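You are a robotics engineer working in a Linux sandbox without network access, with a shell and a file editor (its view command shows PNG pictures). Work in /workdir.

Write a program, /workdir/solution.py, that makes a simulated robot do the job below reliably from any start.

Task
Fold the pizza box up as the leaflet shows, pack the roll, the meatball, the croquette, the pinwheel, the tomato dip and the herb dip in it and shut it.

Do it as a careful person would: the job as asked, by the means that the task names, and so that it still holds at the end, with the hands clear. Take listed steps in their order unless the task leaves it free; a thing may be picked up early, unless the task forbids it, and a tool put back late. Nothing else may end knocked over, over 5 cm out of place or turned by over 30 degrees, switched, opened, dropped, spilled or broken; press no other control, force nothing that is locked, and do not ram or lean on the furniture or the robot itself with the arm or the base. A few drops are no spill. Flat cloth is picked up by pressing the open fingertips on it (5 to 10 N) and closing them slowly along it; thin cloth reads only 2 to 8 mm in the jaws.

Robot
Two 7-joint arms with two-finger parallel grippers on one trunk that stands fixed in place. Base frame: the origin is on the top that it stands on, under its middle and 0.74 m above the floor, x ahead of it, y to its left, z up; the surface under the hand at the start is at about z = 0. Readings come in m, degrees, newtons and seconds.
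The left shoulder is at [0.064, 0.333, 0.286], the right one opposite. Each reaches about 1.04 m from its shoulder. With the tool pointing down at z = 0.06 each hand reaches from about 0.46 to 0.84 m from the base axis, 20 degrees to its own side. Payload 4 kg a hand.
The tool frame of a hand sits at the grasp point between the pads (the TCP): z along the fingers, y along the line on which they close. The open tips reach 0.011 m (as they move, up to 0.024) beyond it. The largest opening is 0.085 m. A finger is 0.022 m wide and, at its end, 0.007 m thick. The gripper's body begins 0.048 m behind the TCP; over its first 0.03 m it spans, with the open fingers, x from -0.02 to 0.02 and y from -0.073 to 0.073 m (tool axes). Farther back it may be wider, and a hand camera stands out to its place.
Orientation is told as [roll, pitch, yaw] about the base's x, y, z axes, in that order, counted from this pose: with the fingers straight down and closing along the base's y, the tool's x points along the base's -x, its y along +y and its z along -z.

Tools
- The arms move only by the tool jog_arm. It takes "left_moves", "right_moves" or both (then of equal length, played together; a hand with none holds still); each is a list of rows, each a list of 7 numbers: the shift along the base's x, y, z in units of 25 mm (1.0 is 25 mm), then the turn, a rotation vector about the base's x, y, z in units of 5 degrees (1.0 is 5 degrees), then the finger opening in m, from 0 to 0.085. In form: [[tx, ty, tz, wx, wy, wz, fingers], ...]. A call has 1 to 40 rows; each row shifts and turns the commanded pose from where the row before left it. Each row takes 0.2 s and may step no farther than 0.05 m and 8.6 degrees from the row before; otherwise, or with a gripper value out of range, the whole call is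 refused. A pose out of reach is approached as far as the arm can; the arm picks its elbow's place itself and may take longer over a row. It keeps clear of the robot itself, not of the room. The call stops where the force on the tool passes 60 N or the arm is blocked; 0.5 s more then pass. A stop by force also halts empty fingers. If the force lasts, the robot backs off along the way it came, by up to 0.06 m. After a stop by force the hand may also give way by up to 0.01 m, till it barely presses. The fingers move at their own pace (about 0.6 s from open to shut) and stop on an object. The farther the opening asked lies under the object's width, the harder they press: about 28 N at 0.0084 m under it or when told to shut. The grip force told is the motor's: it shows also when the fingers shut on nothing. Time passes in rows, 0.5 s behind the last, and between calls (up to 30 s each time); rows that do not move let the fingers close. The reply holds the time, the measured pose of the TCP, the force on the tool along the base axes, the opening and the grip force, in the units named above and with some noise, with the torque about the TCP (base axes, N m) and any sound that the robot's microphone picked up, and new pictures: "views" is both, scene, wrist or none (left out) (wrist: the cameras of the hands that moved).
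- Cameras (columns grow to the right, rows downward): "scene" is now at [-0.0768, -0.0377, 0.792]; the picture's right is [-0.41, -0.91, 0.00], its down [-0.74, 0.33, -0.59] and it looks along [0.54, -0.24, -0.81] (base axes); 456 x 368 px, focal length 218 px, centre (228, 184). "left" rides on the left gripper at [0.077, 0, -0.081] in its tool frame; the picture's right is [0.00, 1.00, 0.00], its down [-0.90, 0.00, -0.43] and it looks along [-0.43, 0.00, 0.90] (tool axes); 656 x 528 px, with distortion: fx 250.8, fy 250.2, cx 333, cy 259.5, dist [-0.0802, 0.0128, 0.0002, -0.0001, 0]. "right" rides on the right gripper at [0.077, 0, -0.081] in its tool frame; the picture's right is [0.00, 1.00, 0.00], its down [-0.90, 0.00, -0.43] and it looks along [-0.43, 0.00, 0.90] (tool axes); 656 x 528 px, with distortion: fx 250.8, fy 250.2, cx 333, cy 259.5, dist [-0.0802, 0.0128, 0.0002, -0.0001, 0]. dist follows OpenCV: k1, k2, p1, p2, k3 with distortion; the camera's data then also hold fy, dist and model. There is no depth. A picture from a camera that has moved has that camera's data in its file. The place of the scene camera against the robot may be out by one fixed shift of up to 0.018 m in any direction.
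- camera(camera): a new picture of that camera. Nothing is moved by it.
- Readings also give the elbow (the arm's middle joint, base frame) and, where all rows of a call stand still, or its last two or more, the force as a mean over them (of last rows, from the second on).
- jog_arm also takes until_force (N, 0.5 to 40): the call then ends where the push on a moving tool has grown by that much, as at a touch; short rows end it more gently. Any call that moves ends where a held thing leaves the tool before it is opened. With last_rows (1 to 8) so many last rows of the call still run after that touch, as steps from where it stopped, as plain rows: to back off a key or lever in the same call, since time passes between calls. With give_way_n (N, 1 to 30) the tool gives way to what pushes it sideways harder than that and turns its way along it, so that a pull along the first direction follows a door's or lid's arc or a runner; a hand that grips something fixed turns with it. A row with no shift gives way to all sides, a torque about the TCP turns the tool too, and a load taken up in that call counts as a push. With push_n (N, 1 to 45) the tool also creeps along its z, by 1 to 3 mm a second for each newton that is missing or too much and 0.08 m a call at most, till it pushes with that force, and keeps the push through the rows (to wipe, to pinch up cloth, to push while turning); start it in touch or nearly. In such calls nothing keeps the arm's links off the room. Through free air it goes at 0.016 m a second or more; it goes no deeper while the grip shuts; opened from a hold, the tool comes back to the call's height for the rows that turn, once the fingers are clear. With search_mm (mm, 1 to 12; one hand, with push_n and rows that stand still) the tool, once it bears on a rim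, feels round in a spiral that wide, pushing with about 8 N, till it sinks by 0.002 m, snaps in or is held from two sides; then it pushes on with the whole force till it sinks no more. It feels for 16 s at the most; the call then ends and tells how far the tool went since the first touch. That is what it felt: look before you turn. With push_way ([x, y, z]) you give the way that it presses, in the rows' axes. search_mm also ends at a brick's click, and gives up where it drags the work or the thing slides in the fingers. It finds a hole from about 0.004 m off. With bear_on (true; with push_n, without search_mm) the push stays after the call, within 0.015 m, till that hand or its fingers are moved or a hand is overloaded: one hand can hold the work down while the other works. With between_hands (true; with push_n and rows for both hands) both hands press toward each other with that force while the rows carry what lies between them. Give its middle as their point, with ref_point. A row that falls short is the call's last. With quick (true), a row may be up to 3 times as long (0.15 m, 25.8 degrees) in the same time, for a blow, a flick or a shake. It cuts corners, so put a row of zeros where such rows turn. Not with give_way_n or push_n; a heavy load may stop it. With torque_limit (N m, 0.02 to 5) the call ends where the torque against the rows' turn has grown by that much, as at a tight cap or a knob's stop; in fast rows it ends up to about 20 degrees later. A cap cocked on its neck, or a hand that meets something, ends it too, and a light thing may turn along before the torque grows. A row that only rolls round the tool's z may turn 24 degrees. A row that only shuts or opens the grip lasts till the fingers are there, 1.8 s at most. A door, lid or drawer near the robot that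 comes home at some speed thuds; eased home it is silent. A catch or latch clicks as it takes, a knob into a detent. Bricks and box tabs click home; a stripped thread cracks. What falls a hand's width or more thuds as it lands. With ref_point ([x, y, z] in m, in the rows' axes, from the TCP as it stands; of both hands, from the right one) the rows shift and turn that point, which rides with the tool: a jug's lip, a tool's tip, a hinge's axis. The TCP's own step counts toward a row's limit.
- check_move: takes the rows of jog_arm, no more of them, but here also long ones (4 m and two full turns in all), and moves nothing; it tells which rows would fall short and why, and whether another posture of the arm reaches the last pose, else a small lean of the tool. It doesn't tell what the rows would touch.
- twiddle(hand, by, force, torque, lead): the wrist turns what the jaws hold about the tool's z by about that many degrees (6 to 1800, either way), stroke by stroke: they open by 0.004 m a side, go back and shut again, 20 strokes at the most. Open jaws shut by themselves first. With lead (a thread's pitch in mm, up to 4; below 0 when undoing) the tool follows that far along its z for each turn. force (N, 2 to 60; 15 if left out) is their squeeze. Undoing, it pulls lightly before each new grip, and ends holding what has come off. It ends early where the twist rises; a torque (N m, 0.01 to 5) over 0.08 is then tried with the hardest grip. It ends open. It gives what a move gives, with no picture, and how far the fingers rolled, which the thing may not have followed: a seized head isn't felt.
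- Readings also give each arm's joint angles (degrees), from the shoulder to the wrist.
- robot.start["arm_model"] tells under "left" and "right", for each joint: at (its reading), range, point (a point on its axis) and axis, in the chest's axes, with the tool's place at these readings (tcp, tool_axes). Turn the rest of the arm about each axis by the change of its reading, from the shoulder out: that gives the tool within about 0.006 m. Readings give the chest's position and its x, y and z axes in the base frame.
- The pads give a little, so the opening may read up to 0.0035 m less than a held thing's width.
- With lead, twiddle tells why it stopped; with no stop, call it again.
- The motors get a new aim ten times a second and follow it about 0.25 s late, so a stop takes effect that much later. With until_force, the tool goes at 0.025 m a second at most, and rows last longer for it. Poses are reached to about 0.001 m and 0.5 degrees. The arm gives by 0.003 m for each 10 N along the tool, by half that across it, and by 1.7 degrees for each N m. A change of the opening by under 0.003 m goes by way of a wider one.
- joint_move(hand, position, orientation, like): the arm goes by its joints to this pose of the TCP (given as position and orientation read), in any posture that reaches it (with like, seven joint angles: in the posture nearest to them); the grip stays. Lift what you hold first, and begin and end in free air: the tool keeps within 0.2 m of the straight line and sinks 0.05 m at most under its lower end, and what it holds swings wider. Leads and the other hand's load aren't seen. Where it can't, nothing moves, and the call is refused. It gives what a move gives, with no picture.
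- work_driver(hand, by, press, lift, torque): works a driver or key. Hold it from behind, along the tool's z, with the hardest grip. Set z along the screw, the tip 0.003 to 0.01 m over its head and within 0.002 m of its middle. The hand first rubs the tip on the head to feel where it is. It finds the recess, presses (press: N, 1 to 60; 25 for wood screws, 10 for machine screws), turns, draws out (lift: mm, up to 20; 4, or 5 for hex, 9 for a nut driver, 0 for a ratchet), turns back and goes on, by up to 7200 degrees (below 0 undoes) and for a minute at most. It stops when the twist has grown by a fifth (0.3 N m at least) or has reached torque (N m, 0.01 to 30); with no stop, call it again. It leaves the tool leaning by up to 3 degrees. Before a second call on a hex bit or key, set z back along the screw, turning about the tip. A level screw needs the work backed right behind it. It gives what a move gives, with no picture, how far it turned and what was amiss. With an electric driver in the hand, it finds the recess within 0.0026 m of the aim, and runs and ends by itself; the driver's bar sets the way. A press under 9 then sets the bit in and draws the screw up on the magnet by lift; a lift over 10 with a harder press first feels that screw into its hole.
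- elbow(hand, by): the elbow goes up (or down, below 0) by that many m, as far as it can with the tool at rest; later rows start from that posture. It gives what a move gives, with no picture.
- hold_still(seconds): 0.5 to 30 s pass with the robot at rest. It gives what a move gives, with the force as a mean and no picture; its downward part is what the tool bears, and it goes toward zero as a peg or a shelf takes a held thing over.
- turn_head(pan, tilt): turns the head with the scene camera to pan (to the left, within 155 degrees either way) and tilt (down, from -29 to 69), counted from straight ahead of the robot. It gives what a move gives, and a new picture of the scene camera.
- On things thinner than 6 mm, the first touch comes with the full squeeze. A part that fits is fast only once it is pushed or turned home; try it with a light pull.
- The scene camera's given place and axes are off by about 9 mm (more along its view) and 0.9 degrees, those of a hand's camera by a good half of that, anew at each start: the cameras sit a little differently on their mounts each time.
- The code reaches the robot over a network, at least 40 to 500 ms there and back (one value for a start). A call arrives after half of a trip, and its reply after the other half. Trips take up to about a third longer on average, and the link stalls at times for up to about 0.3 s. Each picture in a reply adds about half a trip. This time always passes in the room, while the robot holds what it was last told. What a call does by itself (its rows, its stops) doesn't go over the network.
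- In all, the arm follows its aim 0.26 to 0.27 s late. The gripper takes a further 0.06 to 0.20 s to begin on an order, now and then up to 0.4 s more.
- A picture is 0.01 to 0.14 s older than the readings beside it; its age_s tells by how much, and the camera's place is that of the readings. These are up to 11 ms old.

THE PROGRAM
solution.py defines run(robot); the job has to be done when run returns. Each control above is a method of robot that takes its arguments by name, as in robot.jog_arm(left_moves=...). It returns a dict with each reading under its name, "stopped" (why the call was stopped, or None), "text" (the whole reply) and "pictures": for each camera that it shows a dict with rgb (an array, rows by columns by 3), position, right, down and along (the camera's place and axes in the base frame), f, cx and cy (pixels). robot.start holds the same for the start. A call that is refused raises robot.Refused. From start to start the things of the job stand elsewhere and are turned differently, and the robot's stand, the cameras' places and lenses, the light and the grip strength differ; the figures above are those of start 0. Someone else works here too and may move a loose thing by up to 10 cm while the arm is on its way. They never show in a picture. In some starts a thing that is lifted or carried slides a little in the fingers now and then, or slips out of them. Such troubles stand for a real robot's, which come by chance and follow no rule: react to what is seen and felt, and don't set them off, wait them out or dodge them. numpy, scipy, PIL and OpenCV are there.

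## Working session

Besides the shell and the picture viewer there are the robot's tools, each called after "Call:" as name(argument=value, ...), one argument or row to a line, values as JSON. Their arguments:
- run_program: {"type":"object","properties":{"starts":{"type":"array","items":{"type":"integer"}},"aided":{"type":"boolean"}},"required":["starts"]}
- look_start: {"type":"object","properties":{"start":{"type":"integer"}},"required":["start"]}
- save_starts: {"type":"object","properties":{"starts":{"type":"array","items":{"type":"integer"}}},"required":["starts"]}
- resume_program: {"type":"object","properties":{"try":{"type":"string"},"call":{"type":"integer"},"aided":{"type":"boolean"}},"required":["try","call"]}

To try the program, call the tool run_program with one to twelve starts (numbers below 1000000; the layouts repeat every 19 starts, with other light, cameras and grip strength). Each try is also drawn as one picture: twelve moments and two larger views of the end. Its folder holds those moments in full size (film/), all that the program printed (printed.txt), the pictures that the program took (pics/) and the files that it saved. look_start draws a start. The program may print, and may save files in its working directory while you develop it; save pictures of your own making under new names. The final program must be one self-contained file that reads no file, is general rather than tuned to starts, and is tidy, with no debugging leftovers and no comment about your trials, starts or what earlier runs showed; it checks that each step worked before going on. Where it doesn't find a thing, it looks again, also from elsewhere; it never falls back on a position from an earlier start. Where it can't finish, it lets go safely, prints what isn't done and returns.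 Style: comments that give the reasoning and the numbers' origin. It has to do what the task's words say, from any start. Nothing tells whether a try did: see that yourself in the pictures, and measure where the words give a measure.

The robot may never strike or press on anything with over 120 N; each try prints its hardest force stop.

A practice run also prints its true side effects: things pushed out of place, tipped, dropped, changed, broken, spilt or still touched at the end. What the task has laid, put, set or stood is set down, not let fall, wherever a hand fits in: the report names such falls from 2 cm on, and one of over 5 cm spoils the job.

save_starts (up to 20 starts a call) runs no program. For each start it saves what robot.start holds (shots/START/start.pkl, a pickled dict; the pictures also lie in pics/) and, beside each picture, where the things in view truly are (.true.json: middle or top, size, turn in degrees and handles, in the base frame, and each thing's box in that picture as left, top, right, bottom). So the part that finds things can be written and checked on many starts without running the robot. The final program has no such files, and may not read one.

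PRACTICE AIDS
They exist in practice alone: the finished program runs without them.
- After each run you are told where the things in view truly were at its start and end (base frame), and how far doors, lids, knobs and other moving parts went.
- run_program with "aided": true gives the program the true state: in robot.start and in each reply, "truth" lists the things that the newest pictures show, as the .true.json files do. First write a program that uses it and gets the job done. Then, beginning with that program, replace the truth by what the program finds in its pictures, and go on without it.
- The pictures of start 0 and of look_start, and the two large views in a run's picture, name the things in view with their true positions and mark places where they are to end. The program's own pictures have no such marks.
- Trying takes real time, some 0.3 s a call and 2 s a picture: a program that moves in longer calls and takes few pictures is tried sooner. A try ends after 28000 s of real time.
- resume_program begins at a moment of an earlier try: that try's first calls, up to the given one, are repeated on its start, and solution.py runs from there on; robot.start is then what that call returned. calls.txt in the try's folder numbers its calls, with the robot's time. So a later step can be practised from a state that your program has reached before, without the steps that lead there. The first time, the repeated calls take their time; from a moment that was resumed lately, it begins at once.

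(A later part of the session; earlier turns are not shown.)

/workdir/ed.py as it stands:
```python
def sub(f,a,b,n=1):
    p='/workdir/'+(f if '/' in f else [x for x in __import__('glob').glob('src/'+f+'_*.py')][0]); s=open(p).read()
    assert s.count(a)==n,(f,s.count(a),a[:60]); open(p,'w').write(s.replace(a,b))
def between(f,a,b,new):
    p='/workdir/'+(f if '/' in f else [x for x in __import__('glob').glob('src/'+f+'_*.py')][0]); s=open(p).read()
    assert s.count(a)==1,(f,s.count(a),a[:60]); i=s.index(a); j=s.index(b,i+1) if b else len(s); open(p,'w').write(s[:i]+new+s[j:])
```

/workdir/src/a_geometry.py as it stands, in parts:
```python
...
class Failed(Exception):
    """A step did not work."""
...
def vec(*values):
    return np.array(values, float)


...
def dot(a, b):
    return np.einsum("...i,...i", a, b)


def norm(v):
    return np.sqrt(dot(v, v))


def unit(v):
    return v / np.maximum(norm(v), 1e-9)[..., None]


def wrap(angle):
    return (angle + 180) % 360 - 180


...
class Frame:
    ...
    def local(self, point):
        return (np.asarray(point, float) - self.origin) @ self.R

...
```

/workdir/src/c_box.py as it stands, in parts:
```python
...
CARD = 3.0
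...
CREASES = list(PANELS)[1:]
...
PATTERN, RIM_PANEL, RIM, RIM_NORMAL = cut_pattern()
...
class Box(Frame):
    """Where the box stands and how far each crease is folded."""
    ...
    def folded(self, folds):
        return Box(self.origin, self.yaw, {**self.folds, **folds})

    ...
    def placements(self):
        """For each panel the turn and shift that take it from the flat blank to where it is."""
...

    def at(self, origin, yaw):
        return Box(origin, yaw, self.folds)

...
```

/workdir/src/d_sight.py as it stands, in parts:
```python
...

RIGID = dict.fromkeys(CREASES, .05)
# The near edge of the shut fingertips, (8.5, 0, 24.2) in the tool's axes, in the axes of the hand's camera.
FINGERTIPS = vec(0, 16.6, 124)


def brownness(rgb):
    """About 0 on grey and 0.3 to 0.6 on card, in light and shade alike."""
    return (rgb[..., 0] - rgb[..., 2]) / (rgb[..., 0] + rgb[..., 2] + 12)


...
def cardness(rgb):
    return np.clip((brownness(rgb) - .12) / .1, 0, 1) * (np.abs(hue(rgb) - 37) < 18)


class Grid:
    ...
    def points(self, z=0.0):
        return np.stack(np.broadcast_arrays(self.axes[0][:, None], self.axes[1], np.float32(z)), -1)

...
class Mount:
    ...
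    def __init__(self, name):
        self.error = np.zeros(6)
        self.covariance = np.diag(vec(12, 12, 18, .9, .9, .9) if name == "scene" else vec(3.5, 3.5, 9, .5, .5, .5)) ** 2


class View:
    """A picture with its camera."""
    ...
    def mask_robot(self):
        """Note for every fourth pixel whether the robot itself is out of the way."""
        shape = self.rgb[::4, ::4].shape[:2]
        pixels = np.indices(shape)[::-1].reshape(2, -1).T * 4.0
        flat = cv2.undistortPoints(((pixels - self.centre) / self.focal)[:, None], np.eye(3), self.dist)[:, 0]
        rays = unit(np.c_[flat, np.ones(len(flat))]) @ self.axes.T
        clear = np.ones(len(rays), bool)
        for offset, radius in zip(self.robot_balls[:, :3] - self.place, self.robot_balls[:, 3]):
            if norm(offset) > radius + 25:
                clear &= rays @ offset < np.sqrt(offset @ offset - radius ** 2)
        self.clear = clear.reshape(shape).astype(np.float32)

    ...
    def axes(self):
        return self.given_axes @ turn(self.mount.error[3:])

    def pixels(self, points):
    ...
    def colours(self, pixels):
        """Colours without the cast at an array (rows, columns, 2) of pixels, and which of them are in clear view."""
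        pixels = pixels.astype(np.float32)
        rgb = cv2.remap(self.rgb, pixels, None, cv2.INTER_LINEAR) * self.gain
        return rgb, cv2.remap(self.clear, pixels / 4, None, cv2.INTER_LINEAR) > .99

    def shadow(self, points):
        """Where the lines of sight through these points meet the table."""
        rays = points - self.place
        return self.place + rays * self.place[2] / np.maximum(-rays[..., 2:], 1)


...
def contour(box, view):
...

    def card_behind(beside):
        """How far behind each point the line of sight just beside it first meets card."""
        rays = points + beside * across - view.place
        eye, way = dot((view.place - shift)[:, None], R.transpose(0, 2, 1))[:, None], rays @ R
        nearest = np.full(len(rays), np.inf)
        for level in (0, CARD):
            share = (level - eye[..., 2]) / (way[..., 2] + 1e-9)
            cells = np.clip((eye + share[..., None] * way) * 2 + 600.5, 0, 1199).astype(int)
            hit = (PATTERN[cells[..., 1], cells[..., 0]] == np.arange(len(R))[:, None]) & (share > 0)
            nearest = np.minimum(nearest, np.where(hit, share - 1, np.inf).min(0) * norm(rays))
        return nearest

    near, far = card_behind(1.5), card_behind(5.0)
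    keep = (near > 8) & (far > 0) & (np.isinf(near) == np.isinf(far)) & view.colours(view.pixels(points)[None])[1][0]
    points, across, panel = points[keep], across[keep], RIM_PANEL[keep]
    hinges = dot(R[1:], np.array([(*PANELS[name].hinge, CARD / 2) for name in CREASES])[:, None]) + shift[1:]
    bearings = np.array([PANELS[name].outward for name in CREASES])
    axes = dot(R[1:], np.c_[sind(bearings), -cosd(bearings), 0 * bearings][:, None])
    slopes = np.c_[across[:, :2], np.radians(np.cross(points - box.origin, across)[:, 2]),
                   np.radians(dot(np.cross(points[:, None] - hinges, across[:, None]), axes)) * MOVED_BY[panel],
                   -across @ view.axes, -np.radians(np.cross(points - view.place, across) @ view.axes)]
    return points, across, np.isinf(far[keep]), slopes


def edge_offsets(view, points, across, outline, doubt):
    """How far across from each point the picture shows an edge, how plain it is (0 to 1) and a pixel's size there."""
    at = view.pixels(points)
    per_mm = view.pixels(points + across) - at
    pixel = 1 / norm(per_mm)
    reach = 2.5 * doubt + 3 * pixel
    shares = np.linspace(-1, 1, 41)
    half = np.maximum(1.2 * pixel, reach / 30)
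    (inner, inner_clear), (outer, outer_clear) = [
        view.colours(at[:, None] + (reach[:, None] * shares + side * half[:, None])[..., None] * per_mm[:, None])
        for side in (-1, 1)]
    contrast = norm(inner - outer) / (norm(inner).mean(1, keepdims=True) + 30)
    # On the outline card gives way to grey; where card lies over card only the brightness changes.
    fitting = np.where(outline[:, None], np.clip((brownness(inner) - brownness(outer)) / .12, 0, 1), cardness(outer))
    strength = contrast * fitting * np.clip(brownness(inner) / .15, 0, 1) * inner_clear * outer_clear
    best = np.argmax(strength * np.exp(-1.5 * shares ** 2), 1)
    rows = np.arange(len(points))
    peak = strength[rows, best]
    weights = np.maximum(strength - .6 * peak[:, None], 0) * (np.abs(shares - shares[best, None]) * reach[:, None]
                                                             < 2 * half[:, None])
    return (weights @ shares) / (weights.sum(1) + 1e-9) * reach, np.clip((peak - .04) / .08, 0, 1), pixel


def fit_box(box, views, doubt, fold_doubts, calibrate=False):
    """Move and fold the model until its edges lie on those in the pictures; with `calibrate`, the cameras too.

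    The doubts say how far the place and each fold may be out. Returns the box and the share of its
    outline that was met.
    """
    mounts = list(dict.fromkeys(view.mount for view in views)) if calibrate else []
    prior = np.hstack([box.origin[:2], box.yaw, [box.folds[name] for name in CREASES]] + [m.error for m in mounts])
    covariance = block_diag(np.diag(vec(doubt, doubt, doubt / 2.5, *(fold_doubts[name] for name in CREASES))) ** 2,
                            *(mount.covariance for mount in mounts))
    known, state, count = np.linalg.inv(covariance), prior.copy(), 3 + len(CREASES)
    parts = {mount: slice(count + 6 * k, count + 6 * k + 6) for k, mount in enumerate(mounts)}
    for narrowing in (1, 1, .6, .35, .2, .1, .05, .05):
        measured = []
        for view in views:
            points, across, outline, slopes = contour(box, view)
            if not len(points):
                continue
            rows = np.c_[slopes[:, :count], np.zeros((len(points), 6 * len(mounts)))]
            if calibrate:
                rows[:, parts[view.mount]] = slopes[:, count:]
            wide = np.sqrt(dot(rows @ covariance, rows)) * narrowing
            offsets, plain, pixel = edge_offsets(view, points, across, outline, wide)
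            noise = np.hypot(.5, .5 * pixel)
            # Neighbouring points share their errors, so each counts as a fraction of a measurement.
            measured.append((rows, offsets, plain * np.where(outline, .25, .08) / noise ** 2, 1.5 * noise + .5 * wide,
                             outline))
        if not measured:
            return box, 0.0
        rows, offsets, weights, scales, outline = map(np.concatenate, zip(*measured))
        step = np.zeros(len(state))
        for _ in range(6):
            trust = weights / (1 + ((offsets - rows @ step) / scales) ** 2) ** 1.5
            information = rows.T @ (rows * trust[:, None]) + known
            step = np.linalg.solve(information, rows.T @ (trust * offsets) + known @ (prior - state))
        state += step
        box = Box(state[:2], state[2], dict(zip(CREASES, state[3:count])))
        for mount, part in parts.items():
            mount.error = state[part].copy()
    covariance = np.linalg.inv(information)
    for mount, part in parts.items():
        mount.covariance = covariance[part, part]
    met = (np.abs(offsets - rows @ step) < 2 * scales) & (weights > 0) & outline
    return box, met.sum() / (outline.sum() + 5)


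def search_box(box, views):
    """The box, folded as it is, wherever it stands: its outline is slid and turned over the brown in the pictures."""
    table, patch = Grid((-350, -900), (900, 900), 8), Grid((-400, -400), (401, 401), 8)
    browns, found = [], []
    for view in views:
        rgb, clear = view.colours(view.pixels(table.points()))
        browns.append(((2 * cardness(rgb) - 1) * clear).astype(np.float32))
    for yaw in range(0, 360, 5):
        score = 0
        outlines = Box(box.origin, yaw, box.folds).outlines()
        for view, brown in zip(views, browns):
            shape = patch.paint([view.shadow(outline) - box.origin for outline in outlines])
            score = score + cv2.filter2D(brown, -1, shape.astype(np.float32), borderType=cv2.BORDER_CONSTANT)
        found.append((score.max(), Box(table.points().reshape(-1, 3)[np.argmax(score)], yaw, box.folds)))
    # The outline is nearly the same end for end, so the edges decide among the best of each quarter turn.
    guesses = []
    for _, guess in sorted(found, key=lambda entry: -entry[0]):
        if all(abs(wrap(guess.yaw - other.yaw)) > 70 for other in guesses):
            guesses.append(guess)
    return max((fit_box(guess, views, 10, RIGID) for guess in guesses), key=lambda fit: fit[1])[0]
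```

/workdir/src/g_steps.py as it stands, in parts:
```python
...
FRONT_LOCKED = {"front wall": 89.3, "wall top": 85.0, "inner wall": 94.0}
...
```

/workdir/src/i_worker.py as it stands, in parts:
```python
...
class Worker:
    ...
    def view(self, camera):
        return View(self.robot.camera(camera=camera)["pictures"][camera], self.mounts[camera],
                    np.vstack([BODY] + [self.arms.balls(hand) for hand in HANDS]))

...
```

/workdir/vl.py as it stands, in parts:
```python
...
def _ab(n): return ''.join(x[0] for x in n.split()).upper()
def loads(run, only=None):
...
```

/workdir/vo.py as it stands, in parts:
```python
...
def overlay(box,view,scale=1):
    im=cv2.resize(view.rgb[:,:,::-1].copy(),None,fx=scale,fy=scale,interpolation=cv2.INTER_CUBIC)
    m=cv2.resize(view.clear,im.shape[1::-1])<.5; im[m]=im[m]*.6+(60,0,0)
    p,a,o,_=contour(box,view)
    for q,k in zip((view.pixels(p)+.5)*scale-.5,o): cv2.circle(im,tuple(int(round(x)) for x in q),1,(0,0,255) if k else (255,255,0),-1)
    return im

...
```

View /workdir/pics/t.png

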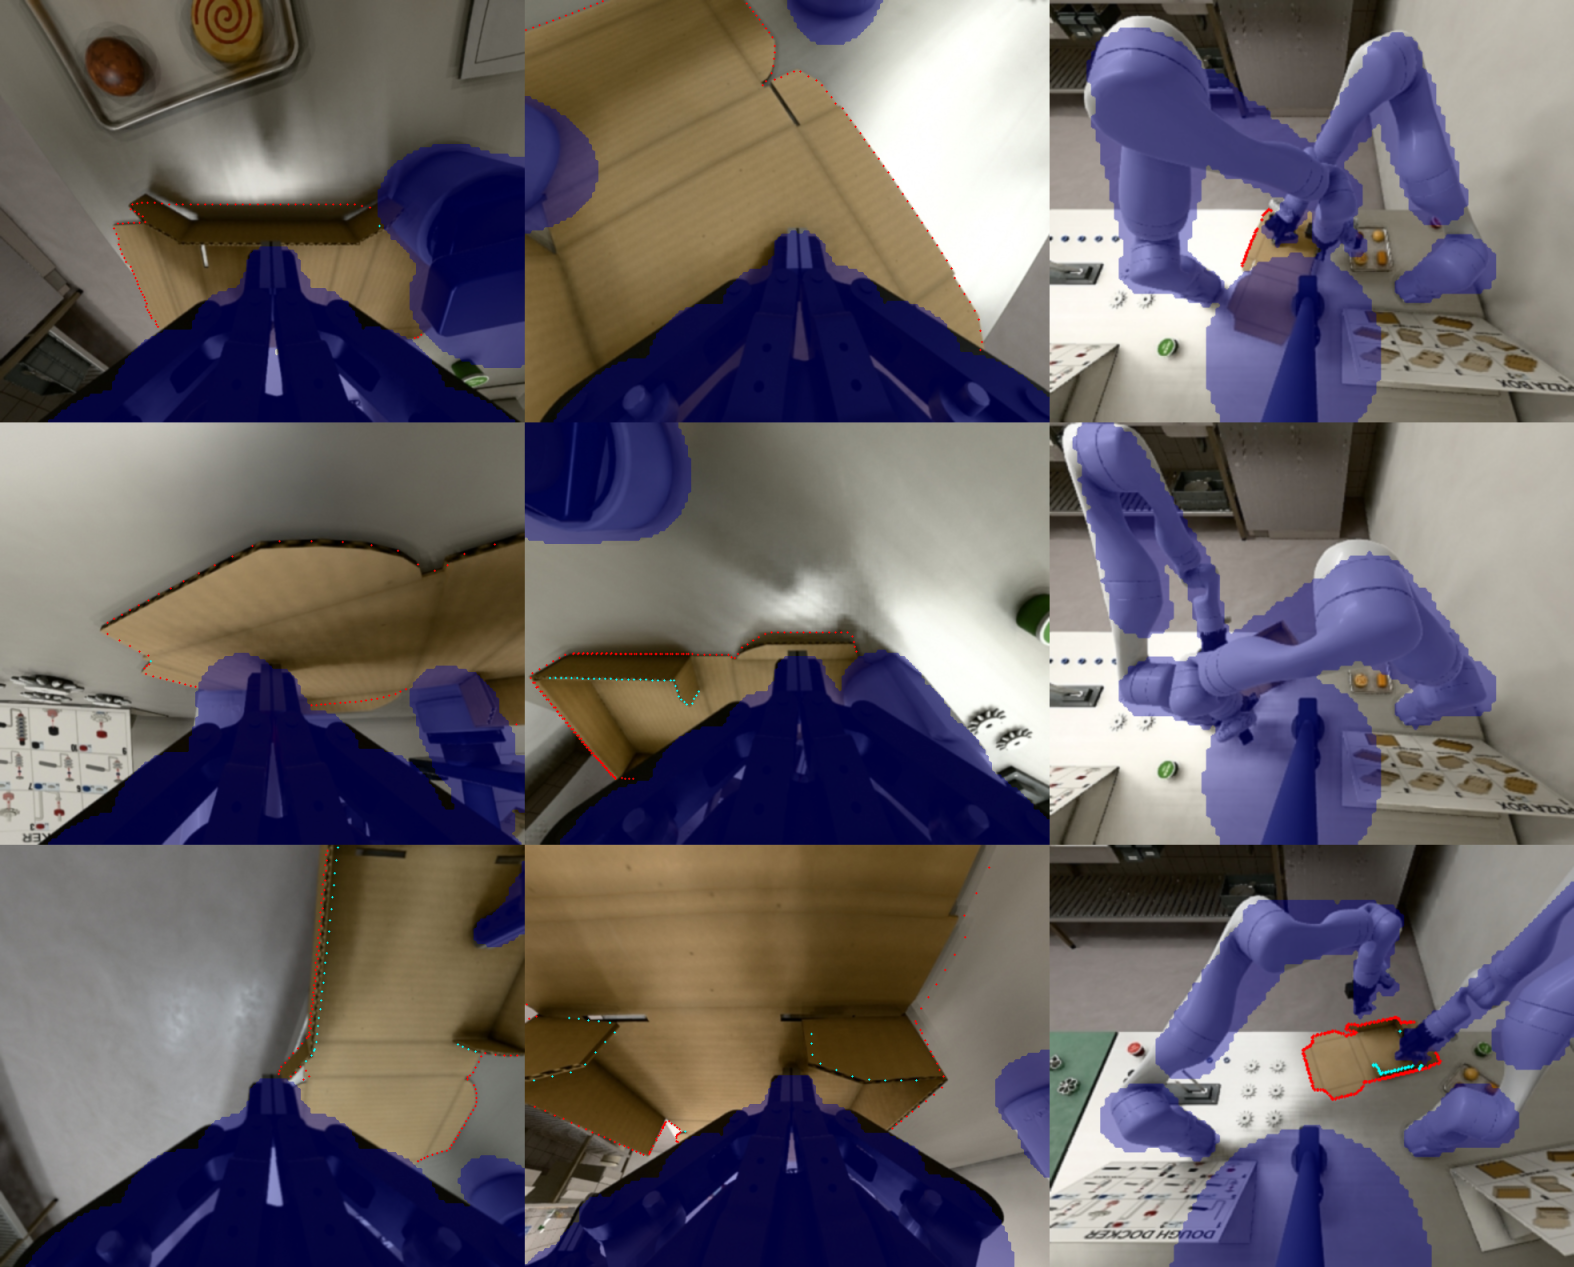

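```bash
cd /workdir && cat > e1.py <<'E'
from ed import *
between('i','        guess = self.box.folded(expected or {})\n        doubts','        return self.box.folds','''        before = self.box
        self.box = recognise(before, expected or {}, [self.view(camera) for camera in self.mounts], doubt)
        if norm(self.box.origin - before.origin) + 2 * abs(wrap(self.box.yaw - before.yaw)) > 15 + 3 * doubt:
            raise Failed("the box is not where it was")
''')
open('src/d_sight.py','a').write('''
def recognise(before, expected, views, doubt):
    """The box in new pictures, given how it was before and the folds that should have changed since."""
    guess = before.folded(expected)
    doubts = {name: 15 if name in expected else 4 if guess.folds[name] else .05 for name in CREASES}
    box, met = fit_box(guess, views, doubt, doubts)
    # A right fit meets over 0.9 of the outline. Else the card may not have folded, or the box has moved.
    halfway = guess.folded({name: (guess.folds[name] + before.folds[name]) / 2 for name in CREASES})
    starts = [guess] + [halfway, before] * bool(expected) if met < .93 else []
    for start in starts + ([search_box(guess, views)] if met < .7 else []):
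        other, other_met = fit_box(start, views, doubt + 5, doubts)
        if other_met > met + .02:
            box, met = other, other_met
    return Box(box.origin, box.yaw, {name: box.folds[name] for name in CREASES if doubts[name] > 1})

''')
E
python3 e1.py; cat > t16.py <<'E'
# benchmark of recognise(): t16.py [variant file] ; runs in RUNS
import os; os.environ['OMP_NUM_THREADS']=os.environ['OPENBLAS_NUM_THREADS']='1'
exec(open('vl.py').read()); cv2.setNumThreads(1)
for a in sys.argv[1:]:
    if a.endswith('.py'): exec(open(a).read())
    elif '=' in a: exec(a)
RUNS=[a for a in sys.argv[1:] if a[0]=='0'] or ['056_8','056_0','056_11','056_17','056_14','056_4']
def one(run):
    out=[]; prev=None
    for L in loads(run):
        T=L.truth
        if not T: continue
        before=L.before
        if prev: before=before.folded({n:(prev.truth if n in (L.expected or {}) else T).folds[n] for n in CREASES if before.folds[n]})
        cases=[('',L.views,T,L.seen,before)]
        if L.expected and prev and NEG: cases.append(('neg',prev.views,prev.truth,prev.seen,before.at(prev.after.origin,prev.after.yaw)))
        for tag,views,T,seen,before in cases:
            t=time.process_time(); b=recognise(before,L.expected or {},views,L.doubt); t=time.process_time()-t
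            e=T.local(b.origin)[:2]; y=wrap(b.yaw-T.yaw)
            d={n:b.folds[n]-v for n,v in seen.items() if n not in('wall top','inner wall')}
            out.append((run,L.n,tag,np.hypot(norm(e),1.7*y),[f'{_ab(n)}={b.folds[n]:.0f}({seen[n]:.0f})' for n in d if abs(d[n])>10],[abs(d[n]) for n in L.expected or {} if n in d],t))
        prev=L
    return out
NEG=globals().get('NEG',True)
import multiprocessing as mp
R=sum(mp.Pool(2).map(one,RUNS,1),[])
P=[r for r in R if not r[2]]; E=np.array([r[3] for r in P]); F=np.concatenate([r[5] for r in P])
print(f'pose mean {E.mean():.2f} p90 {np.percentile(E,90):.2f} p98 {np.percentile(E,98):.2f} max {E.max():.1f} | folds mean {F.mean():.2f} p95 {np.percentile(F,95):.1f} | t {np.mean([r[6] for r in P]):.2f}')
print('POS',*[f'{r[0]}:{r[1]} e{r[3]:.1f} {" ".join(r[4])};' for r in P if r[3]>2.5 or r[4]])
N=[r for r in R if r[2]]
print('NEG',sum(bool(r[4]) for r in N),'of',len(N),*[f'{r[0][4:]}:{r[1]} {" ".join(r[4])};' for r in N if r[4]][:int(globals().get('SHOW',14))])
E
time python3 t16.py
```

```text
pose mean 1.01 p90 1.65 p98 2.48 max 4.5 | folds mean 2.14 p95 5.9 | t 0.10
POS 056_8:151 e3.7 ; 056_8:438 e0.7 LW=5(28); 056_8:453 e0.8 LW=9(28); 056_8:654 e0.6 FW=100(89); 056_8:693 e2.7 ; 056_8:696 e2.9 ; 056_8:699 e2.9 ; 056_0:265 e3.4 ; 056_11:443 e2.5 ; 056_11:450 e2.0 FW=77(90); 056_11:463 e4.5 ; 056_4:203 e0.8 LFE=65(-1) LS=55(28);
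NEG 25 of 109 8:174 RS=-11(0); 8:206 LFE=98(-35); 8:217 LBE=89(-35); 8:262 RBE=99(-36); 8:485 LW=8(45); 0:175 LFE=77(-33); 0:186 LBE=88(-33); 0:208 RFE=100(-34); 0:233 RFE=90(52); 0:272 RBE=88(-34); 11:199 RS=4(22) RBE=14(1); 11:224 LFE=94(-34); 11:235 LBE=84(-34); 11:257 RFE=108(-33);
real	0m33.094s
user	1m3.749s
sys	0m0.218s
```

```bash
cd /workdir && cp src/d_sight.py old/d_sight_v1.py && cat > e1.py <<'E'
from ed import *
sub('d','''        self.covariance = np.diag(vec(12, 12, 18, .9, .9, .9) if name == "scene" else vec(3.5, 3.5, 9, .5, .5, .5)) ** 2
''','''        self.covariance = np.diag(vec(12, 12, 18, .9, .9, .9) if name == "scene" else vec(3.5, 3.5, 9, .5, .5, .5)) ** 2
        # What is left of the error after calibration.
        self.play = np.diag(np.repeat(PS if name == "scene" else PH, 3)) ** 2
''')
sub('d','''        rays = unit(np.c_[flat, np.ones(len(flat))]) @ self.axes.T
''','''        self.rays = unit(np.c_[flat, np.ones(len(flat))])
        rays = self.rays @ self.axes.T
''')
between('d','    def card_behind(beside):','    keep = (near','''    # How far behind each point the line of sight just beside it first meets card.
    near, far = [(box.first_hit(view.place, rays) - 1) * norm(rays)
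                 for rays in (points + beside * across - view.place for beside in (1.5, 5))]
''')
sub('c','''    def at(self, origin, yaw):''','''    def first_hit(self, eye, rays):
        """After how many of its lengths each ray from the eye first meets card; infinite if it doesn't."""
        R, shift = self.placements()
        eye, way = dot((eye - shift)[:, None], R.transpose(0, 2, 1))[:, None], rays @ R
        nearest = np.full(len(rays), np.inf)
        for level in (0, CARD):
            share = (level - eye[..., 2]) / (way[..., 2] + 1e-9)
            cells = np.clip((eye[..., :2] + share[..., None] * way[..., :2]) * 2 + 600.5, 0, 1199).astype(int)
            hit = (PATTERN[cells[..., 1], cells[..., 0]] == np.arange(len(R))[:, None]) & (share > 0)
            nearest = np.minimum(nearest, np.where(hit, share, np.inf).min(0))
        return nearest

    def at(self, origin, yaw):''')
sub('d','''    fitting = np.where(outline[:, None], np.clip((brownness(inner) - brownness(outer)) / .12, 0, 1), cardness(outer))
    strength = contrast * fitting * np.clip(brownness(inner) / .15, 0, 1) * inner_clear * outer_clear
''','''    fitting = np.where(outline[:, None], np.clip((brownness(inner) - brownness(outer)) / B0, 0, 1), cardness(outer))
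    strength = contrast * fitting * np.clip((brownness(inner) - B1) / B2, 0, 1) * inner_clear * outer_clear
''')
sub('d','''    mounts = list(dict.fromkeys(view.mount for view in views)) if calibrate else []
''','''    mounts = list(dict.fromkeys(view.mount for view in views))
''')
sub('d','*(mount.covariance for mount in mounts))','*(mount.covariance if calibrate else mount.play for mount in mounts))')
sub('d','''            if calibrate:
                rows[:, parts[view.mount]] = slopes[:, count:]
''','''            rows[:, parts[view.mount]] = slopes[:, count:]
''')
between('d','''        if not measured:
            return box, 0.0''','        rows, offsets, weights','''        if not measured:
            raise Failed("no camera sees the box")
''')
between('d','''    covariance = np.linalg.inv(information)''','def search_box','''    misfit = np.concatenate([view.misfit(box) for view in views])
    for mount, part in parts.items():
        if calibrate:
            mount.covariance = np.linalg.inv(information)[part, part]
        else:
            mount.error = prior[part]
    met = (np.abs(offsets - rows @ step) < 2 * scales) & (weights > 0)
    return Fit(box, met[outline].sum() / (outline.sum() + 5), misfit, met, outline)


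''')
sub('d','''    def shadow(self, points):''','''    def misfit(self, box):
        """For every fourth pixel in clear view, how far it fails to show card just where the model has it."""
        clear = self.clear.ravel() > 0
        card = np.isfinite(box.first_hit(self.place, self.rays[clear] @ self.axes.T))
        return np.abs(cardness(self.rgb[::4, ::4] * self.gain).ravel()[clear] - card)

    def shadow(self, points):''')
sub('d','''RIGID = dict.fromkeys(CREASES, .05)
''','''RIGID = dict.fromkeys(CREASES, .05)
Fit = namedtuple("Fit", "box met misfit mets outline")
PS=(2,.25);PH=(.4,.15);B0=.12;B1=0;B2=.15
''')
sub('d','box, met = fit_box(guess, views, doubt, doubts)','box, met = fit_box(guess, views, doubt, doubts)[:2]')
sub('d','other, other_met = fit_box(start, views, doubt + 5, doubts)','other, other_met = fit_box(start, views, doubt + 5, doubts)[:2]')
E
python3 e1.py; for v in "PS=(.01,.001);PH=(.01,.001)" "PS=(2,.25);PH=(.4,.15)" "PS=(2,.25);PH=(.2,.07)" "PS=(1,.12);PH=(.4,.15)" "PS=(2,.25);PH=(.7,.15)" "B1=.1" "B1=.15;B2=.15"  "B1=.1;B0=.2"; do echo "== $v"; python3 t16.py NEG=0 "$v" | head -2; done
```

```text
== PS=(.01,.001);PH=(.01,.001)
pose mean 1.01 p90 1.68 p98 2.48 max 4.5 | folds mean 2.16 p95 6.0 | t 0.23
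POS 056_8:151 e3.7 ; 056_8:438 e0.7 LW=5(28); 056_8:453 e0.8 LW=9(28); 056_8:654 e0.6 FW=100(89); 056_8:693 e2.7 ; 056_8:696 e2.9 ; 056_8:699 e2.8 ; 056_0:265 e3.3 ; 056_11:443 e2.5 ; 056_11:450 e2.1 FW=77(90); 056_11:463 e4.5 ; 056_4:203 e0.8 LFE=66(-1) LS=55(28);
== PS=(2,.25);PH=(.4,.15)
pose mean 0.98 p90 1.59 p98 3.61 max 4.6 | folds mean 1.87 p95 4.8 | t 0.21
POS 056_8:151 e4.0 ; 056_8:438 e1.0 LW=8(28); 056_8:453 e1.4 LW=13(28); 056_8:693 e3.4 ; 056_8:696 e3.5 ; 056_8:699 e3.5 ; 056_0:129 e2.6 ; 056_0:152 e2.5 ; 056_0:168 e3.8 ; 056_0:175 e4.3 ; 056_0:179 e4.6 ; 056_0:186 e4.6 ; 056_0:201 e3.4 ; 056_0:265 e3.7 ; 056_11:450 e4.1 ; 056_4:203 e1.1 LFE=66(-1) LS=57(28);
== PS=(2,.25);PH=(.2,.07)
pose mean 0.92 p90 1.48 p98 3.20 max 4.8 | folds mean 1.94 p95 5.7 | t 0.20
POS 056_8:151 e3.8 ; 056_8:438 e0.6 LW=6(28); 056_8:453 e0.7 LW=11(28); 056_8:654 e0.7 FW=99(89); 056_8:693 e3.5 ; 056_8:696 e3.6 ; 056_8:699 e3.6 ; 056_0:179 e4.7 ; 056_0:186 e4.8 ; 056_0:201 e4.1 ; 056_11:450 e1.3 FW=78(90); 056_4:203 e1.0 LFE=66(-1) LS=56(28);
== PS=(1,.12);PH=(.4,.15)
pose mean 0.96 p90 1.52 p98 3.26 max 4.6 | folds mean 1.93 p95 5.1 | t 0.20
POS 056_8:151 e3.9 ; 056_8:438 e1.0 LW=8(28); 056_8:453 e1.4 LW=13(28); 056_8:693 e3.0 ; 056_8:696 e3.0 ; 056_8:699 e3.0 ; 056_0:168 e3.7 ; 056_0:175 e4.2 ; 056_0:179 e4.6 ; 056_0:186 e4.5 ; 056_0:201 e3.3 ; 056_0:265 e3.5 ; 056_11:450 e1.1 FW=77(90); 056_4:203 e1.0 LFE=66(-1) LS=57(28);
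== PS=(2,.25);PH=(.7,.15)
pose mean 0.97 p90 1.53 p98 3.57 max 9.2 | folds mean 1.86 p95 5.2 | t 0.20
POS 056_8:111 e9.2 ; 056_8:151 e3.7 ; 056_8:438 e1.1 LW=9(28); 056_8:453 e1.4 LW=14(28); 056_8:693 e3.2 ; 056_8:696 e3.3 ; 056_8:699 e3.3 ; 056_0:129 e2.6 ; 056_0:152 e2.7 ; 056_0:168 e3.2 ; 056_0:175 e3.6 ; 056_0:179 e4.1 ; 056_0:186 e4.0 ; 056_0:201 e3.1 ; 056_0:265 e3.6 ; 056_11:450 e4.0 ; 056_14:121 e3.4 ; 056_4:203 e1.1 LFE=67(-1) LS=58(28); 056_4:228 e3.6 ;
== B1=.1
pose mean 1.04 p90 1.62 p98 3.33 max 12.9 | folds mean 2.43 p95 6.3 | t 0.33
POS 056_8:111 e12.9 ; 056_8:151 e3.9 ; 056_8:174 e2.5 ; 056_8:438 e0.9 LW=10(28); 056_8:453 e1.1 LW=14(28); 056_8:625 e1.7 F=80(100) BW=0(44); 056_8:663 e0.3 L=22(9); 056_8:693 e2.7 ; 056_8:696 e2.8 ; 056_8:699 e2.8 ; 056_0:129 e3.9 ; 056_0:144 e3.5 ; 056_0:168 e3.4 ; 056_0:201 e3.0 ; 056_0:265 e3.8 ; 056_11:450 e1.5 FW=77(90); 056_17:292 e2.7 ; 056_14:121 e4.2 ; 056_4:203 e0.5 LFE=67(-1) LS=62(28);
== B1=.15;B2=.15
pose mean 1.22 p90 2.02 p98 4.50 max 15.2 | folds mean 3.60 p95 18.1 | t 0.95
POS 056_8:98 e2.0 LS=13(27); 056_8:106 e2.6 ; 056_8:111 e15.2 LS=100(86); 056_8:151 e3.8 ; 056_8:174 e2.5 ; 056_8:370 e1.2 FW=-18(-0); 056_8:376 e1.1 FW=-22(27); 056_8:438 e1.1 LW=7(28); 056_8:453 e0.8 LW=13(28); 056_8:493 e2.6 ; 056_8:502 e5.9 ; 056_8:551 e3.9 ; 056_8:625 e2.6 F=81(100) BW=5(44); 056_8:654 e1.5 FW=100(89); 056_8:663 e0.3 L=23(9); 056_8:693 e2.5 ; 056_8:696 e2.5 ; 056_8:699 e2.6 ; 056_0:63 e2.8 ; 056_0:129 e6.3 ; 056_0:265 e4.0 ; 056_0:310 e2.8 ; 056_11:137 e11.2 ; 056_11:450 e13.8 FW=101(90); 056_17:110 e6.1 RS=-7(23); 056_17:256 e4.1 ; 056_17:292 e3.1 ; 056_17:425 e0.9 FW=93(50); 056_14:121 e4.6 ; 056_4:203 e0.9 LFE=82(-1) LS=66(28); 056_4:228 e3.9 ;
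== B1=.1;B0=.2
pose mean 1.00 p90 1.47 p98 2.40 max 15.2 | folds mean 3.84 p95 27.8 | t 0.55
POS 056_8:106 e1.9 LS=42(86) LBE=9(-34) LFE=-6(-34); 056_8:111 e15.2 LS=100(86); 056_8:151 e3.9 ; 056_8:174 e2.5 ; 056_8:370 e1.4 FW=28(-0); 056_8:438 e0.7 LW=9(28); 056_8:453 e1.2 LW=14(28); 056_8:493 e2.5 ; 056_8:625 e1.9 F=24(100) BW=3(44); 056_8:663 e0.3 L=22(9); 056_0:129 e4.8 ; 056_0:208 e1.1 RFE=5(52); 056_0:265 e3.8 ; 056_11:450 e1.6 FW=77(90); 056_4:203 e0.8 LFE=63(-1) LS=62(28);
```

```bash
cd /workdir && cat > t15.py <<'E'
exec(open('vl.py').read())
rows=[]
for a in sys.argv[1:]:
    run,n,k=a.split(':')
    for L in loads(run,[int(n)]):
        v=L.views[int(k)]; b=brownness(v.rgb*v.gain)
        rows.append(np.hstack([cv2.resize(i,(656,528))[:430] for i in (overlay(L.truth,v),cv2.applyColorMap(np.clip(b*400,0,255).astype(np.uint8),cv2.COLORMAP_TURBO))]))
cv2.imwrite('pics/t.png',np.vstack(rows))
E
python3 t15.py 056_8:151:0 056_8:438:1 056_0:265:1
```

```text
(no output)
```

View /workdir/pics/t.png

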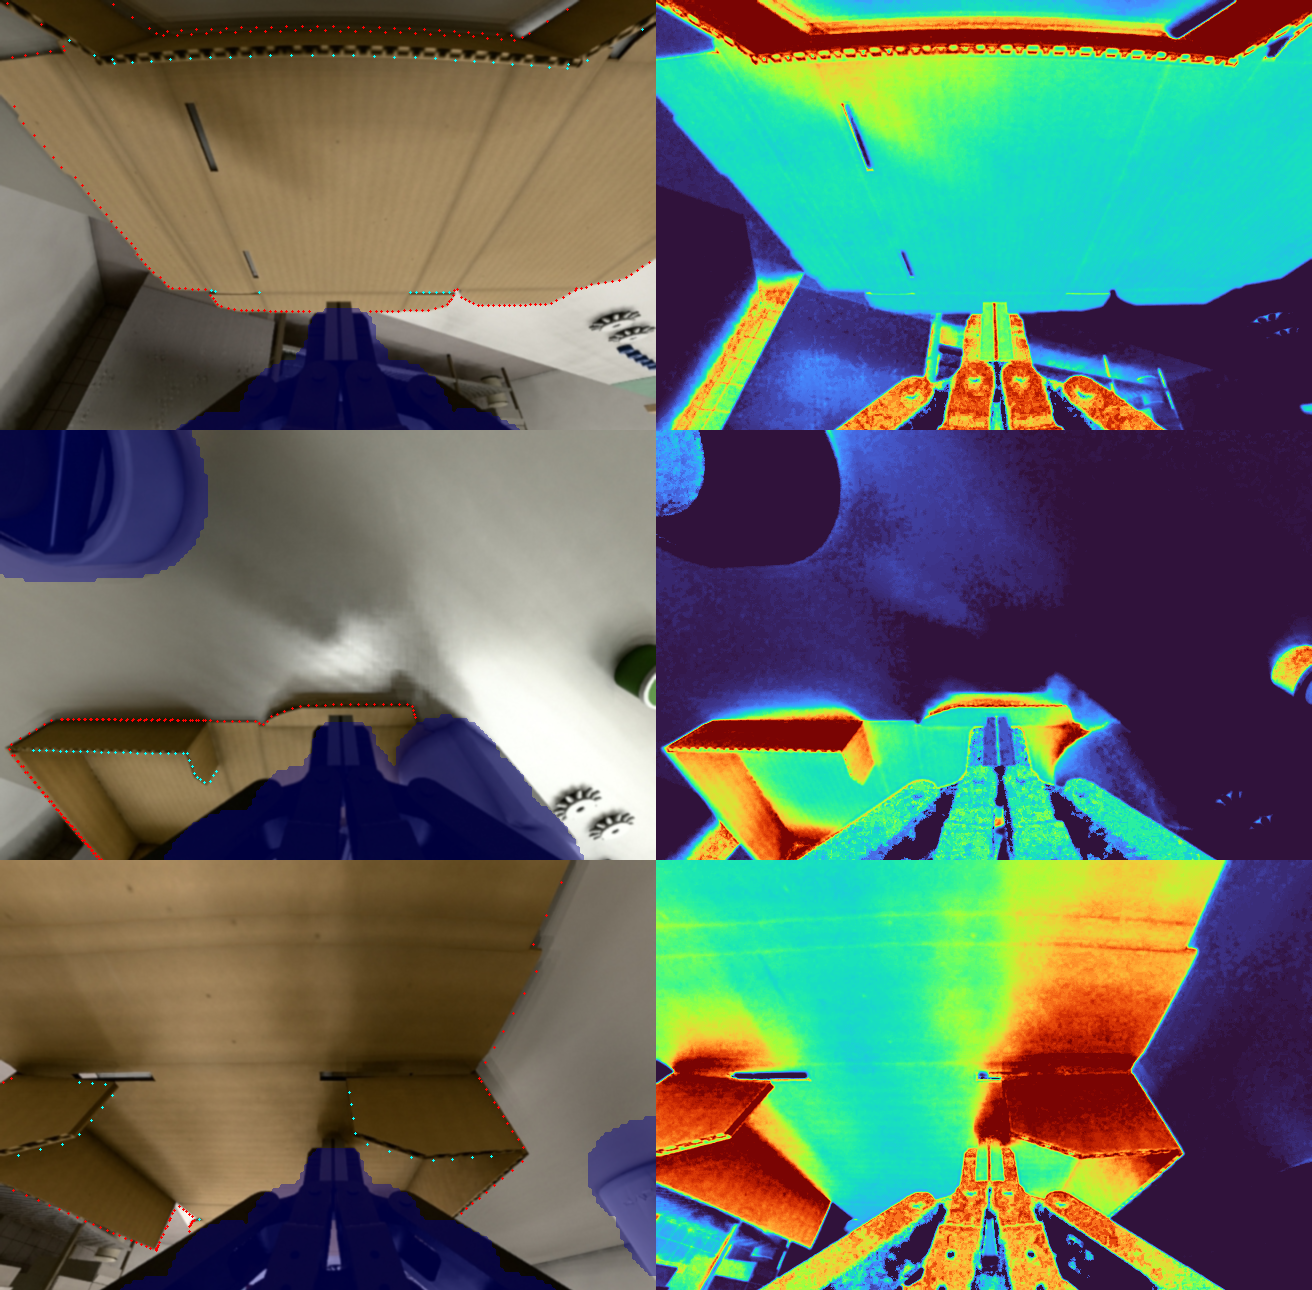

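```bash
cd /workdir && cat > e1.py <<'E'
from ed import *
between('d','    # How far behind each point the line','    points, across, panel =','''    # How far behind each point the line of sight just beside it first meets card.
    near, far = [points + beside * across - view.place for beside in (1.5, 5)]
    mirrored = box.mirrored(view.place, far)
    near, far = [(box.first_hit(view.place, rays) - 1) * norm(rays) for rays in (near, far)]
    keep = ((near > 8) & (far > 0) & (np.isinf(near) == np.isinf(far)) & view.colours(view.pixels(points)[None])[1][0]
            & ~(mirrored & (points[:, 2] < 6)))
''')
sub('d','return points, across, np.isinf(far[keep]), slopes','return points, across, (np.isinf(far) & ~mirrored)[keep], slopes')
sub('c','''    def at(self, origin, yaw):''','''    def mirrored(self, eye, rays):
        """Whether each ray meets the card's mirror image in the steel table."""
        return np.isfinite(self.first_hit(eye * vec(1, 1, -1), rays * vec(1, 1, -1)))

    def at(self, origin, yaw):''')
sub('d',', 0, 1), cardness(outer))',', 0, 1), cardness(outer) if CO else 1)')
sub('d','np.where(outline, .25, .08)','np.where(outline, .25, WI)')
sub('d','PS=(2,.25);PH=(.4,.15);','PS=(2,.25);PH=(.2,.07);CO=0;WI=.08;')
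between('d','        card = np.isfinite(box.first_hit(self.place, self.rays','    def shadow','''        rays, seen = self.rays[clear] @ self.axes.T, cardness(self.rgb[::4, ::4] * self.gain).ravel()[clear]
        return np.where(np.isfinite(box.first_hit(self.place, rays)), 1 - seen, seen * ~box.mirrored(self.place, rays))

''')
sub('d','    misfit = np.concatenate([view.misfit(box) for view in views])\n','    misfit = None\n')
E
python3 e1.py; for v in "PS=(.01,.001);PH=(.01,.001)" "PS=(2,.25);PH=(.2,.07)" "PS=(2,.25);PH=(.4,.15)" "CO=1" "WI=.2" "B0=.18"; do echo "== $v"; python3 t16.py NEG=0 "$v" | head -2; done
```

```text
== PS=(.01,.001);PH=(.01,.001)
pose mean 0.94 p90 1.50 p98 2.05 max 4.9 | folds mean 2.28 p95 5.3 | t 0.17
POS 056_8:151 e3.5 ; 056_8:654 e0.7 FW=100(89); 056_11:450 e1.7 FW=76(90); 056_11:463 e4.9 ; 056_4:203 e0.8 LFE=65(-1) LS=92(28);
== PS=(2,.25);PH=(.2,.07)
pose mean 0.89 p90 1.35 p98 2.18 max 9.1 | folds mean 2.04 p95 4.4 | t 0.17
POS 056_8:151 e3.7 ; 056_8:654 e0.6 FW=99(89); 056_8:696 e8.0 ; 056_8:699 e9.1 ; 056_11:463 e2.6 ; 056_4:203 e0.9 LFE=64(-1) LS=96(28);
== PS=(2,.25);PH=(.4,.15)
pose mean 0.88 p90 1.32 p98 2.08 max 8.5 | folds mean 1.97 p95 4.2 | t 0.17
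POS 056_8:151 e3.8 ; 056_8:693 e7.5 ; 056_8:699 e8.5 ; 056_4:203 e1.0 LFE=65(-1) LS=96(28);
== CO=1
pose mean 0.89 p90 1.38 p98 2.13 max 7.9 | folds mean 2.01 p95 3.7 | t 0.18
POS 056_8:151 e3.7 ; 056_8:696 e7.4 ; 056_8:699 e7.9 ; 056_11:463 e2.6 ; 056_4:203 e0.9 LFE=82(-1) LS=63(28); 056_4:228 e0.5 LFE=23(-2);
== WI=.2
pose mean 0.90 p90 1.37 p98 1.93 max 8.1 | folds mean 2.19 p95 5.0 | t 0.17
POS 056_8:151 e3.7 ; 056_8:693 e6.6 ; 056_8:696 e7.9 ; 056_8:699 e8.1 ; 056_0:432 e0.3 RFE=102(89); 056_11:450 e1.1 FW=79(90); 056_11:463 e2.8 ; 056_17:490 e1.1 LFE=99(88); 056_14:390 e0.5 RFE=98(88); 056_4:203 e1.0 LFE=88(-1) LS=68(28);
== B0=.18
pose mean 0.91 p90 1.38 p98 2.20 max 8.5 | folds mean 1.87 p95 4.2 | t 0.20
POS 056_8:151 e3.7 ; 056_8:502 e8.3 ; 056_8:654 e0.8 FW=99(89); 056_8:696 e7.8 ; 056_8:699 e8.5 ; 056_11:463 e2.7 ; 056_4:203 e0.8 LFE=65(-1) LS=68(28);
```

```bash
cd /workdir && cat > t15.py <<'E'
exec(open('vl.py').read())
rows=[]
for a in sys.argv[1:]:
    if '=' in a: exec(a); continue
    run,n=a.split(':')
    for L in loads(run,[int(n)]):
        b=recognise(L.before,L.expected or {},L.views,L.doubt); T=L.truth
        if T: print(a,'before',T.local(L.before.origin),round(wrap(L.before.yaw-T.yaw),1),'after',T.local(b.origin),round(wrap(b.yaw-T.yaw),1),*[f'{_ab(n)}={b.folds[n]:.0f}({v:.0f})' for n,v in L.seen.items() if abs(v-b.folds[n])>3])
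        rows.append(np.hstack([cv2.resize(overlay(b,v),(656,528)) for v in L.views]))
cv2.imwrite('pics/t.png',cv2.resize(np.vstack(rows),None,fx=.8,fy=.8,interpolation=cv2.INTER_AREA))
E
python3 t15.py 056_8:151 056_8:699
```

```text
056_8:151 before [ 0.3 -1.1  0. ] 0.4 after [-3.5 -1.2  0. ] -0.1 LS=94(90) LBE=-32(-35)
056_8:699 before [ 0.2 -2.5  0. ] -0.3 after [ 1.6 -4.   0. ] -0.6 RFE=85(90) WT=77(91) FW=84(89) IW=111(88)
```

View /workdir/pics/t.png

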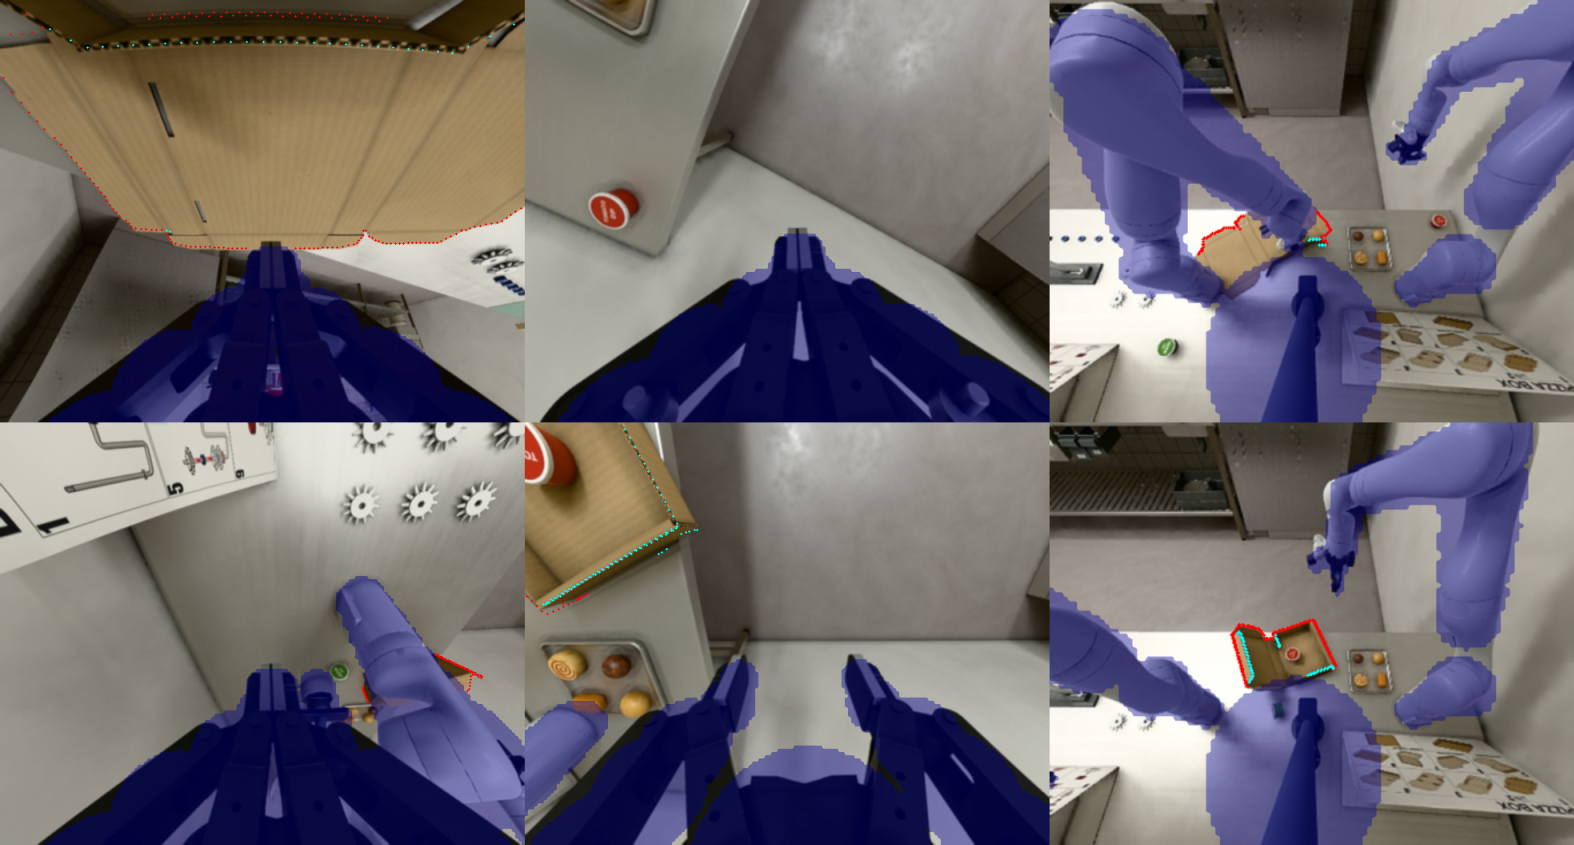

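```bash
cd /workdir && cat > e1.py <<'E'
from ed import *
sub('c','''        """Whether each ray meets the card's mirror image in the steel table."""
        return np.isfinite(self.first_hit(eye * vec(1, 1, -1), rays * vec(1, 1, -1)))
''','''        """Whether each ray meets the mirror image of raised card in the steel table."""
        heights = -eye[2] - rays[:, 2] * self.first_hit(eye * vec(1, 1, -1), rays * vec(1, 1, -1))
        return np.isfinite(heights) & (heights > 2 * CARD)
''')
sub('d','mirrored = box.mirrored(view.place, far)','mirrored = box.mirrored(view.place, near) | box.mirrored(view.place, far)')
between('d','def recognise',None,'''def recognise(before, expected, views, doubt):
    """The box in new pictures, given how it was before and the folds that should have changed since."""
    guess = before.folded(expected)
    locked = FRONT_LOCKED if abs(before.folds["front wall"] - 89) < 2 and before.folds["inner wall"] > 80 else {}
    guess = guess.folded(locked)
    doubts = {name: .05 if name in locked else 15 if name in expected else FD * doubt if guess.folds[name] else .05 for name in CREASES}
    box, met = fit_box(guess, views, doubt, doubts)[:2]
    halfway = guess.folded({name: (guess.folds[name] + before.folds[name]) / 2 for name in CREASES})
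    starts = [guess] * int(met < .93) + [halfway, before] * bool(expected)
    for start in starts + ([search_box(guess, views)] if met < .7 else []):
        other, other_met = fit_box(start, views, doubt + 5, doubts)[:2]
        gain = np.concatenate([view.misfit(box) - view.misfit(other) for view in views])
        if gain.sum() > N0 + N1 * np.abs(gain).sum() - N2 * (other_met - met):
            box, met = other, other_met
    return Box(box.origin, box.yaw, {name: (box if doubts[name] > .1 else guess).folds[name] for name in CREASES})

''')
sub('d','PS=(2,.25);PH=(.2,.07);','FD=.6;N0=60;N1=.4;N2=500;PS=(1.5,.2);PH=(.3,.1);')
E
python3 e1.py; for v in "N0=60" "N0=30" "N1=.25" "N2=1000" "CO=1"; do echo "== $v"; python3 t16.py "$v" ; done
```

```text
== N0=60
pose mean 0.84 p90 1.28 p98 1.71 max 8.9 | folds mean 2.57 p95 5.2 | t 0.42
POS 056_8:502 e8.9 ; 056_8:637 e5.1 ; 056_8:644 e5.6 ; 056_17:458 e1.6 FW=96(52); 056_14:390 e0.8 FW=94(49); 056_4:180 e0.7 RFE=4(-33); 056_4:203 e1.0 LFE=64(-1) LS=96(28);
NEG 22 of 109 8:206 LFE=97(-35); 8:217 LBE=89(-35); 8:242 RFE=69(-36); 8:609 F=281(32); 0:175 LFE=78(-33); 0:186 LBE=87(-33); 0:233 RFE=89(52); 0:390 FW=56(24); 11:224 LFE=94(-34); 11:235 LBE=84(-34); 11:257 RFE=112(-33); 11:268 RBE=83(-33); 17:195 LFE=71(-32); 17:206 LBE=88(-32);
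== N0=30
pose mean 0.84 p90 1.28 p98 1.71 max 8.9 | folds mean 2.29 p95 5.0 | t 0.42
POS 056_8:502 e8.9 ; 056_8:637 e5.1 ; 056_8:644 e5.6 ; 056_14:390 e0.8 FW=94(49); 056_4:180 e0.7 RFE=4(-33); 056_4:203 e1.0 LFE=64(-1) LS=96(28);
NEG 14 of 109 8:217 LBE=89(-35); 8:609 F=281(32); 0:175 LFE=78(-33); 0:186 LBE=87(-33); 0:390 FW=56(24); 11:257 RFE=112(-33); 11:268 RBE=83(-33); 17:195 LFE=71(-32); 17:247 RBE=30(-31); 14:186 LBE=53(-34); 14:210 RFE=106(-34); 14:221 RBE=65(-34); 4:81 LBE=-30(0); 4:157 RFE=11(0);
== N1=.25
pose mean 0.84 p90 1.28 p98 1.71 max 8.9 | folds mean 2.57 p95 5.2 | t 0.39
POS 056_8:502 e8.9 ; 056_8:637 e5.1 ; 056_8:644 e5.6 ; 056_17:458 e1.6 FW=96(52); 056_14:390 e0.8 FW=94(49); 056_4:180 e0.7 RFE=4(-33); 056_4:203 e1.0 LFE=64(-1) LS=96(28);
NEG 19 of 109 8:206 LFE=97(-35); 8:217 LBE=89(-35); 8:609 F=281(32); 0:175 LFE=78(-33); 0:186 LBE=87(-33); 0:390 FW=56(24); 11:235 LBE=84(-34); 11:257 RFE=112(-33); 11:268 RBE=83(-33); 17:195 LFE=71(-32); 17:206 LBE=88(-32); 17:227 RFE=72(-31); 17:247 RBE=30(-31); 14:175 LFE=89(-34);
== N2=1000
pose mean 0.84 p90 1.28 p98 1.71 max 8.9 | folds mean 2.57 p95 5.2 | t 0.40
POS 056_8:502 e8.9 ; 056_8:637 e5.1 ; 056_8:644 e5.6 ; 056_17:458 e1.6 FW=96(52); 056_14:390 e0.8 FW=94(49); 056_4:180 e0.7 RFE=4(-33); 056_4:203 e1.0 LFE=64(-1) LS=96(28);
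NEG 18 of 109 8:206 LFE=97(-35); 8:217 LBE=89(-35); 8:609 F=281(32); 0:175 LFE=78(-33); 0:186 LBE=87(-33); 0:390 FW=56(24); 11:235 LBE=84(-34); 11:257 RFE=112(-33); 11:268 RBE=83(-33); 17:195 LFE=71(-32); 17:206 LBE=88(-32); 17:227 RFE=72(-31); 17:247 RBE=30(-31); 14:186 LBE=80(-34);
== CO=1
Still running in the background as job /tmp/bash_jobs.1000/467a4107d810 (pid 8304).
```

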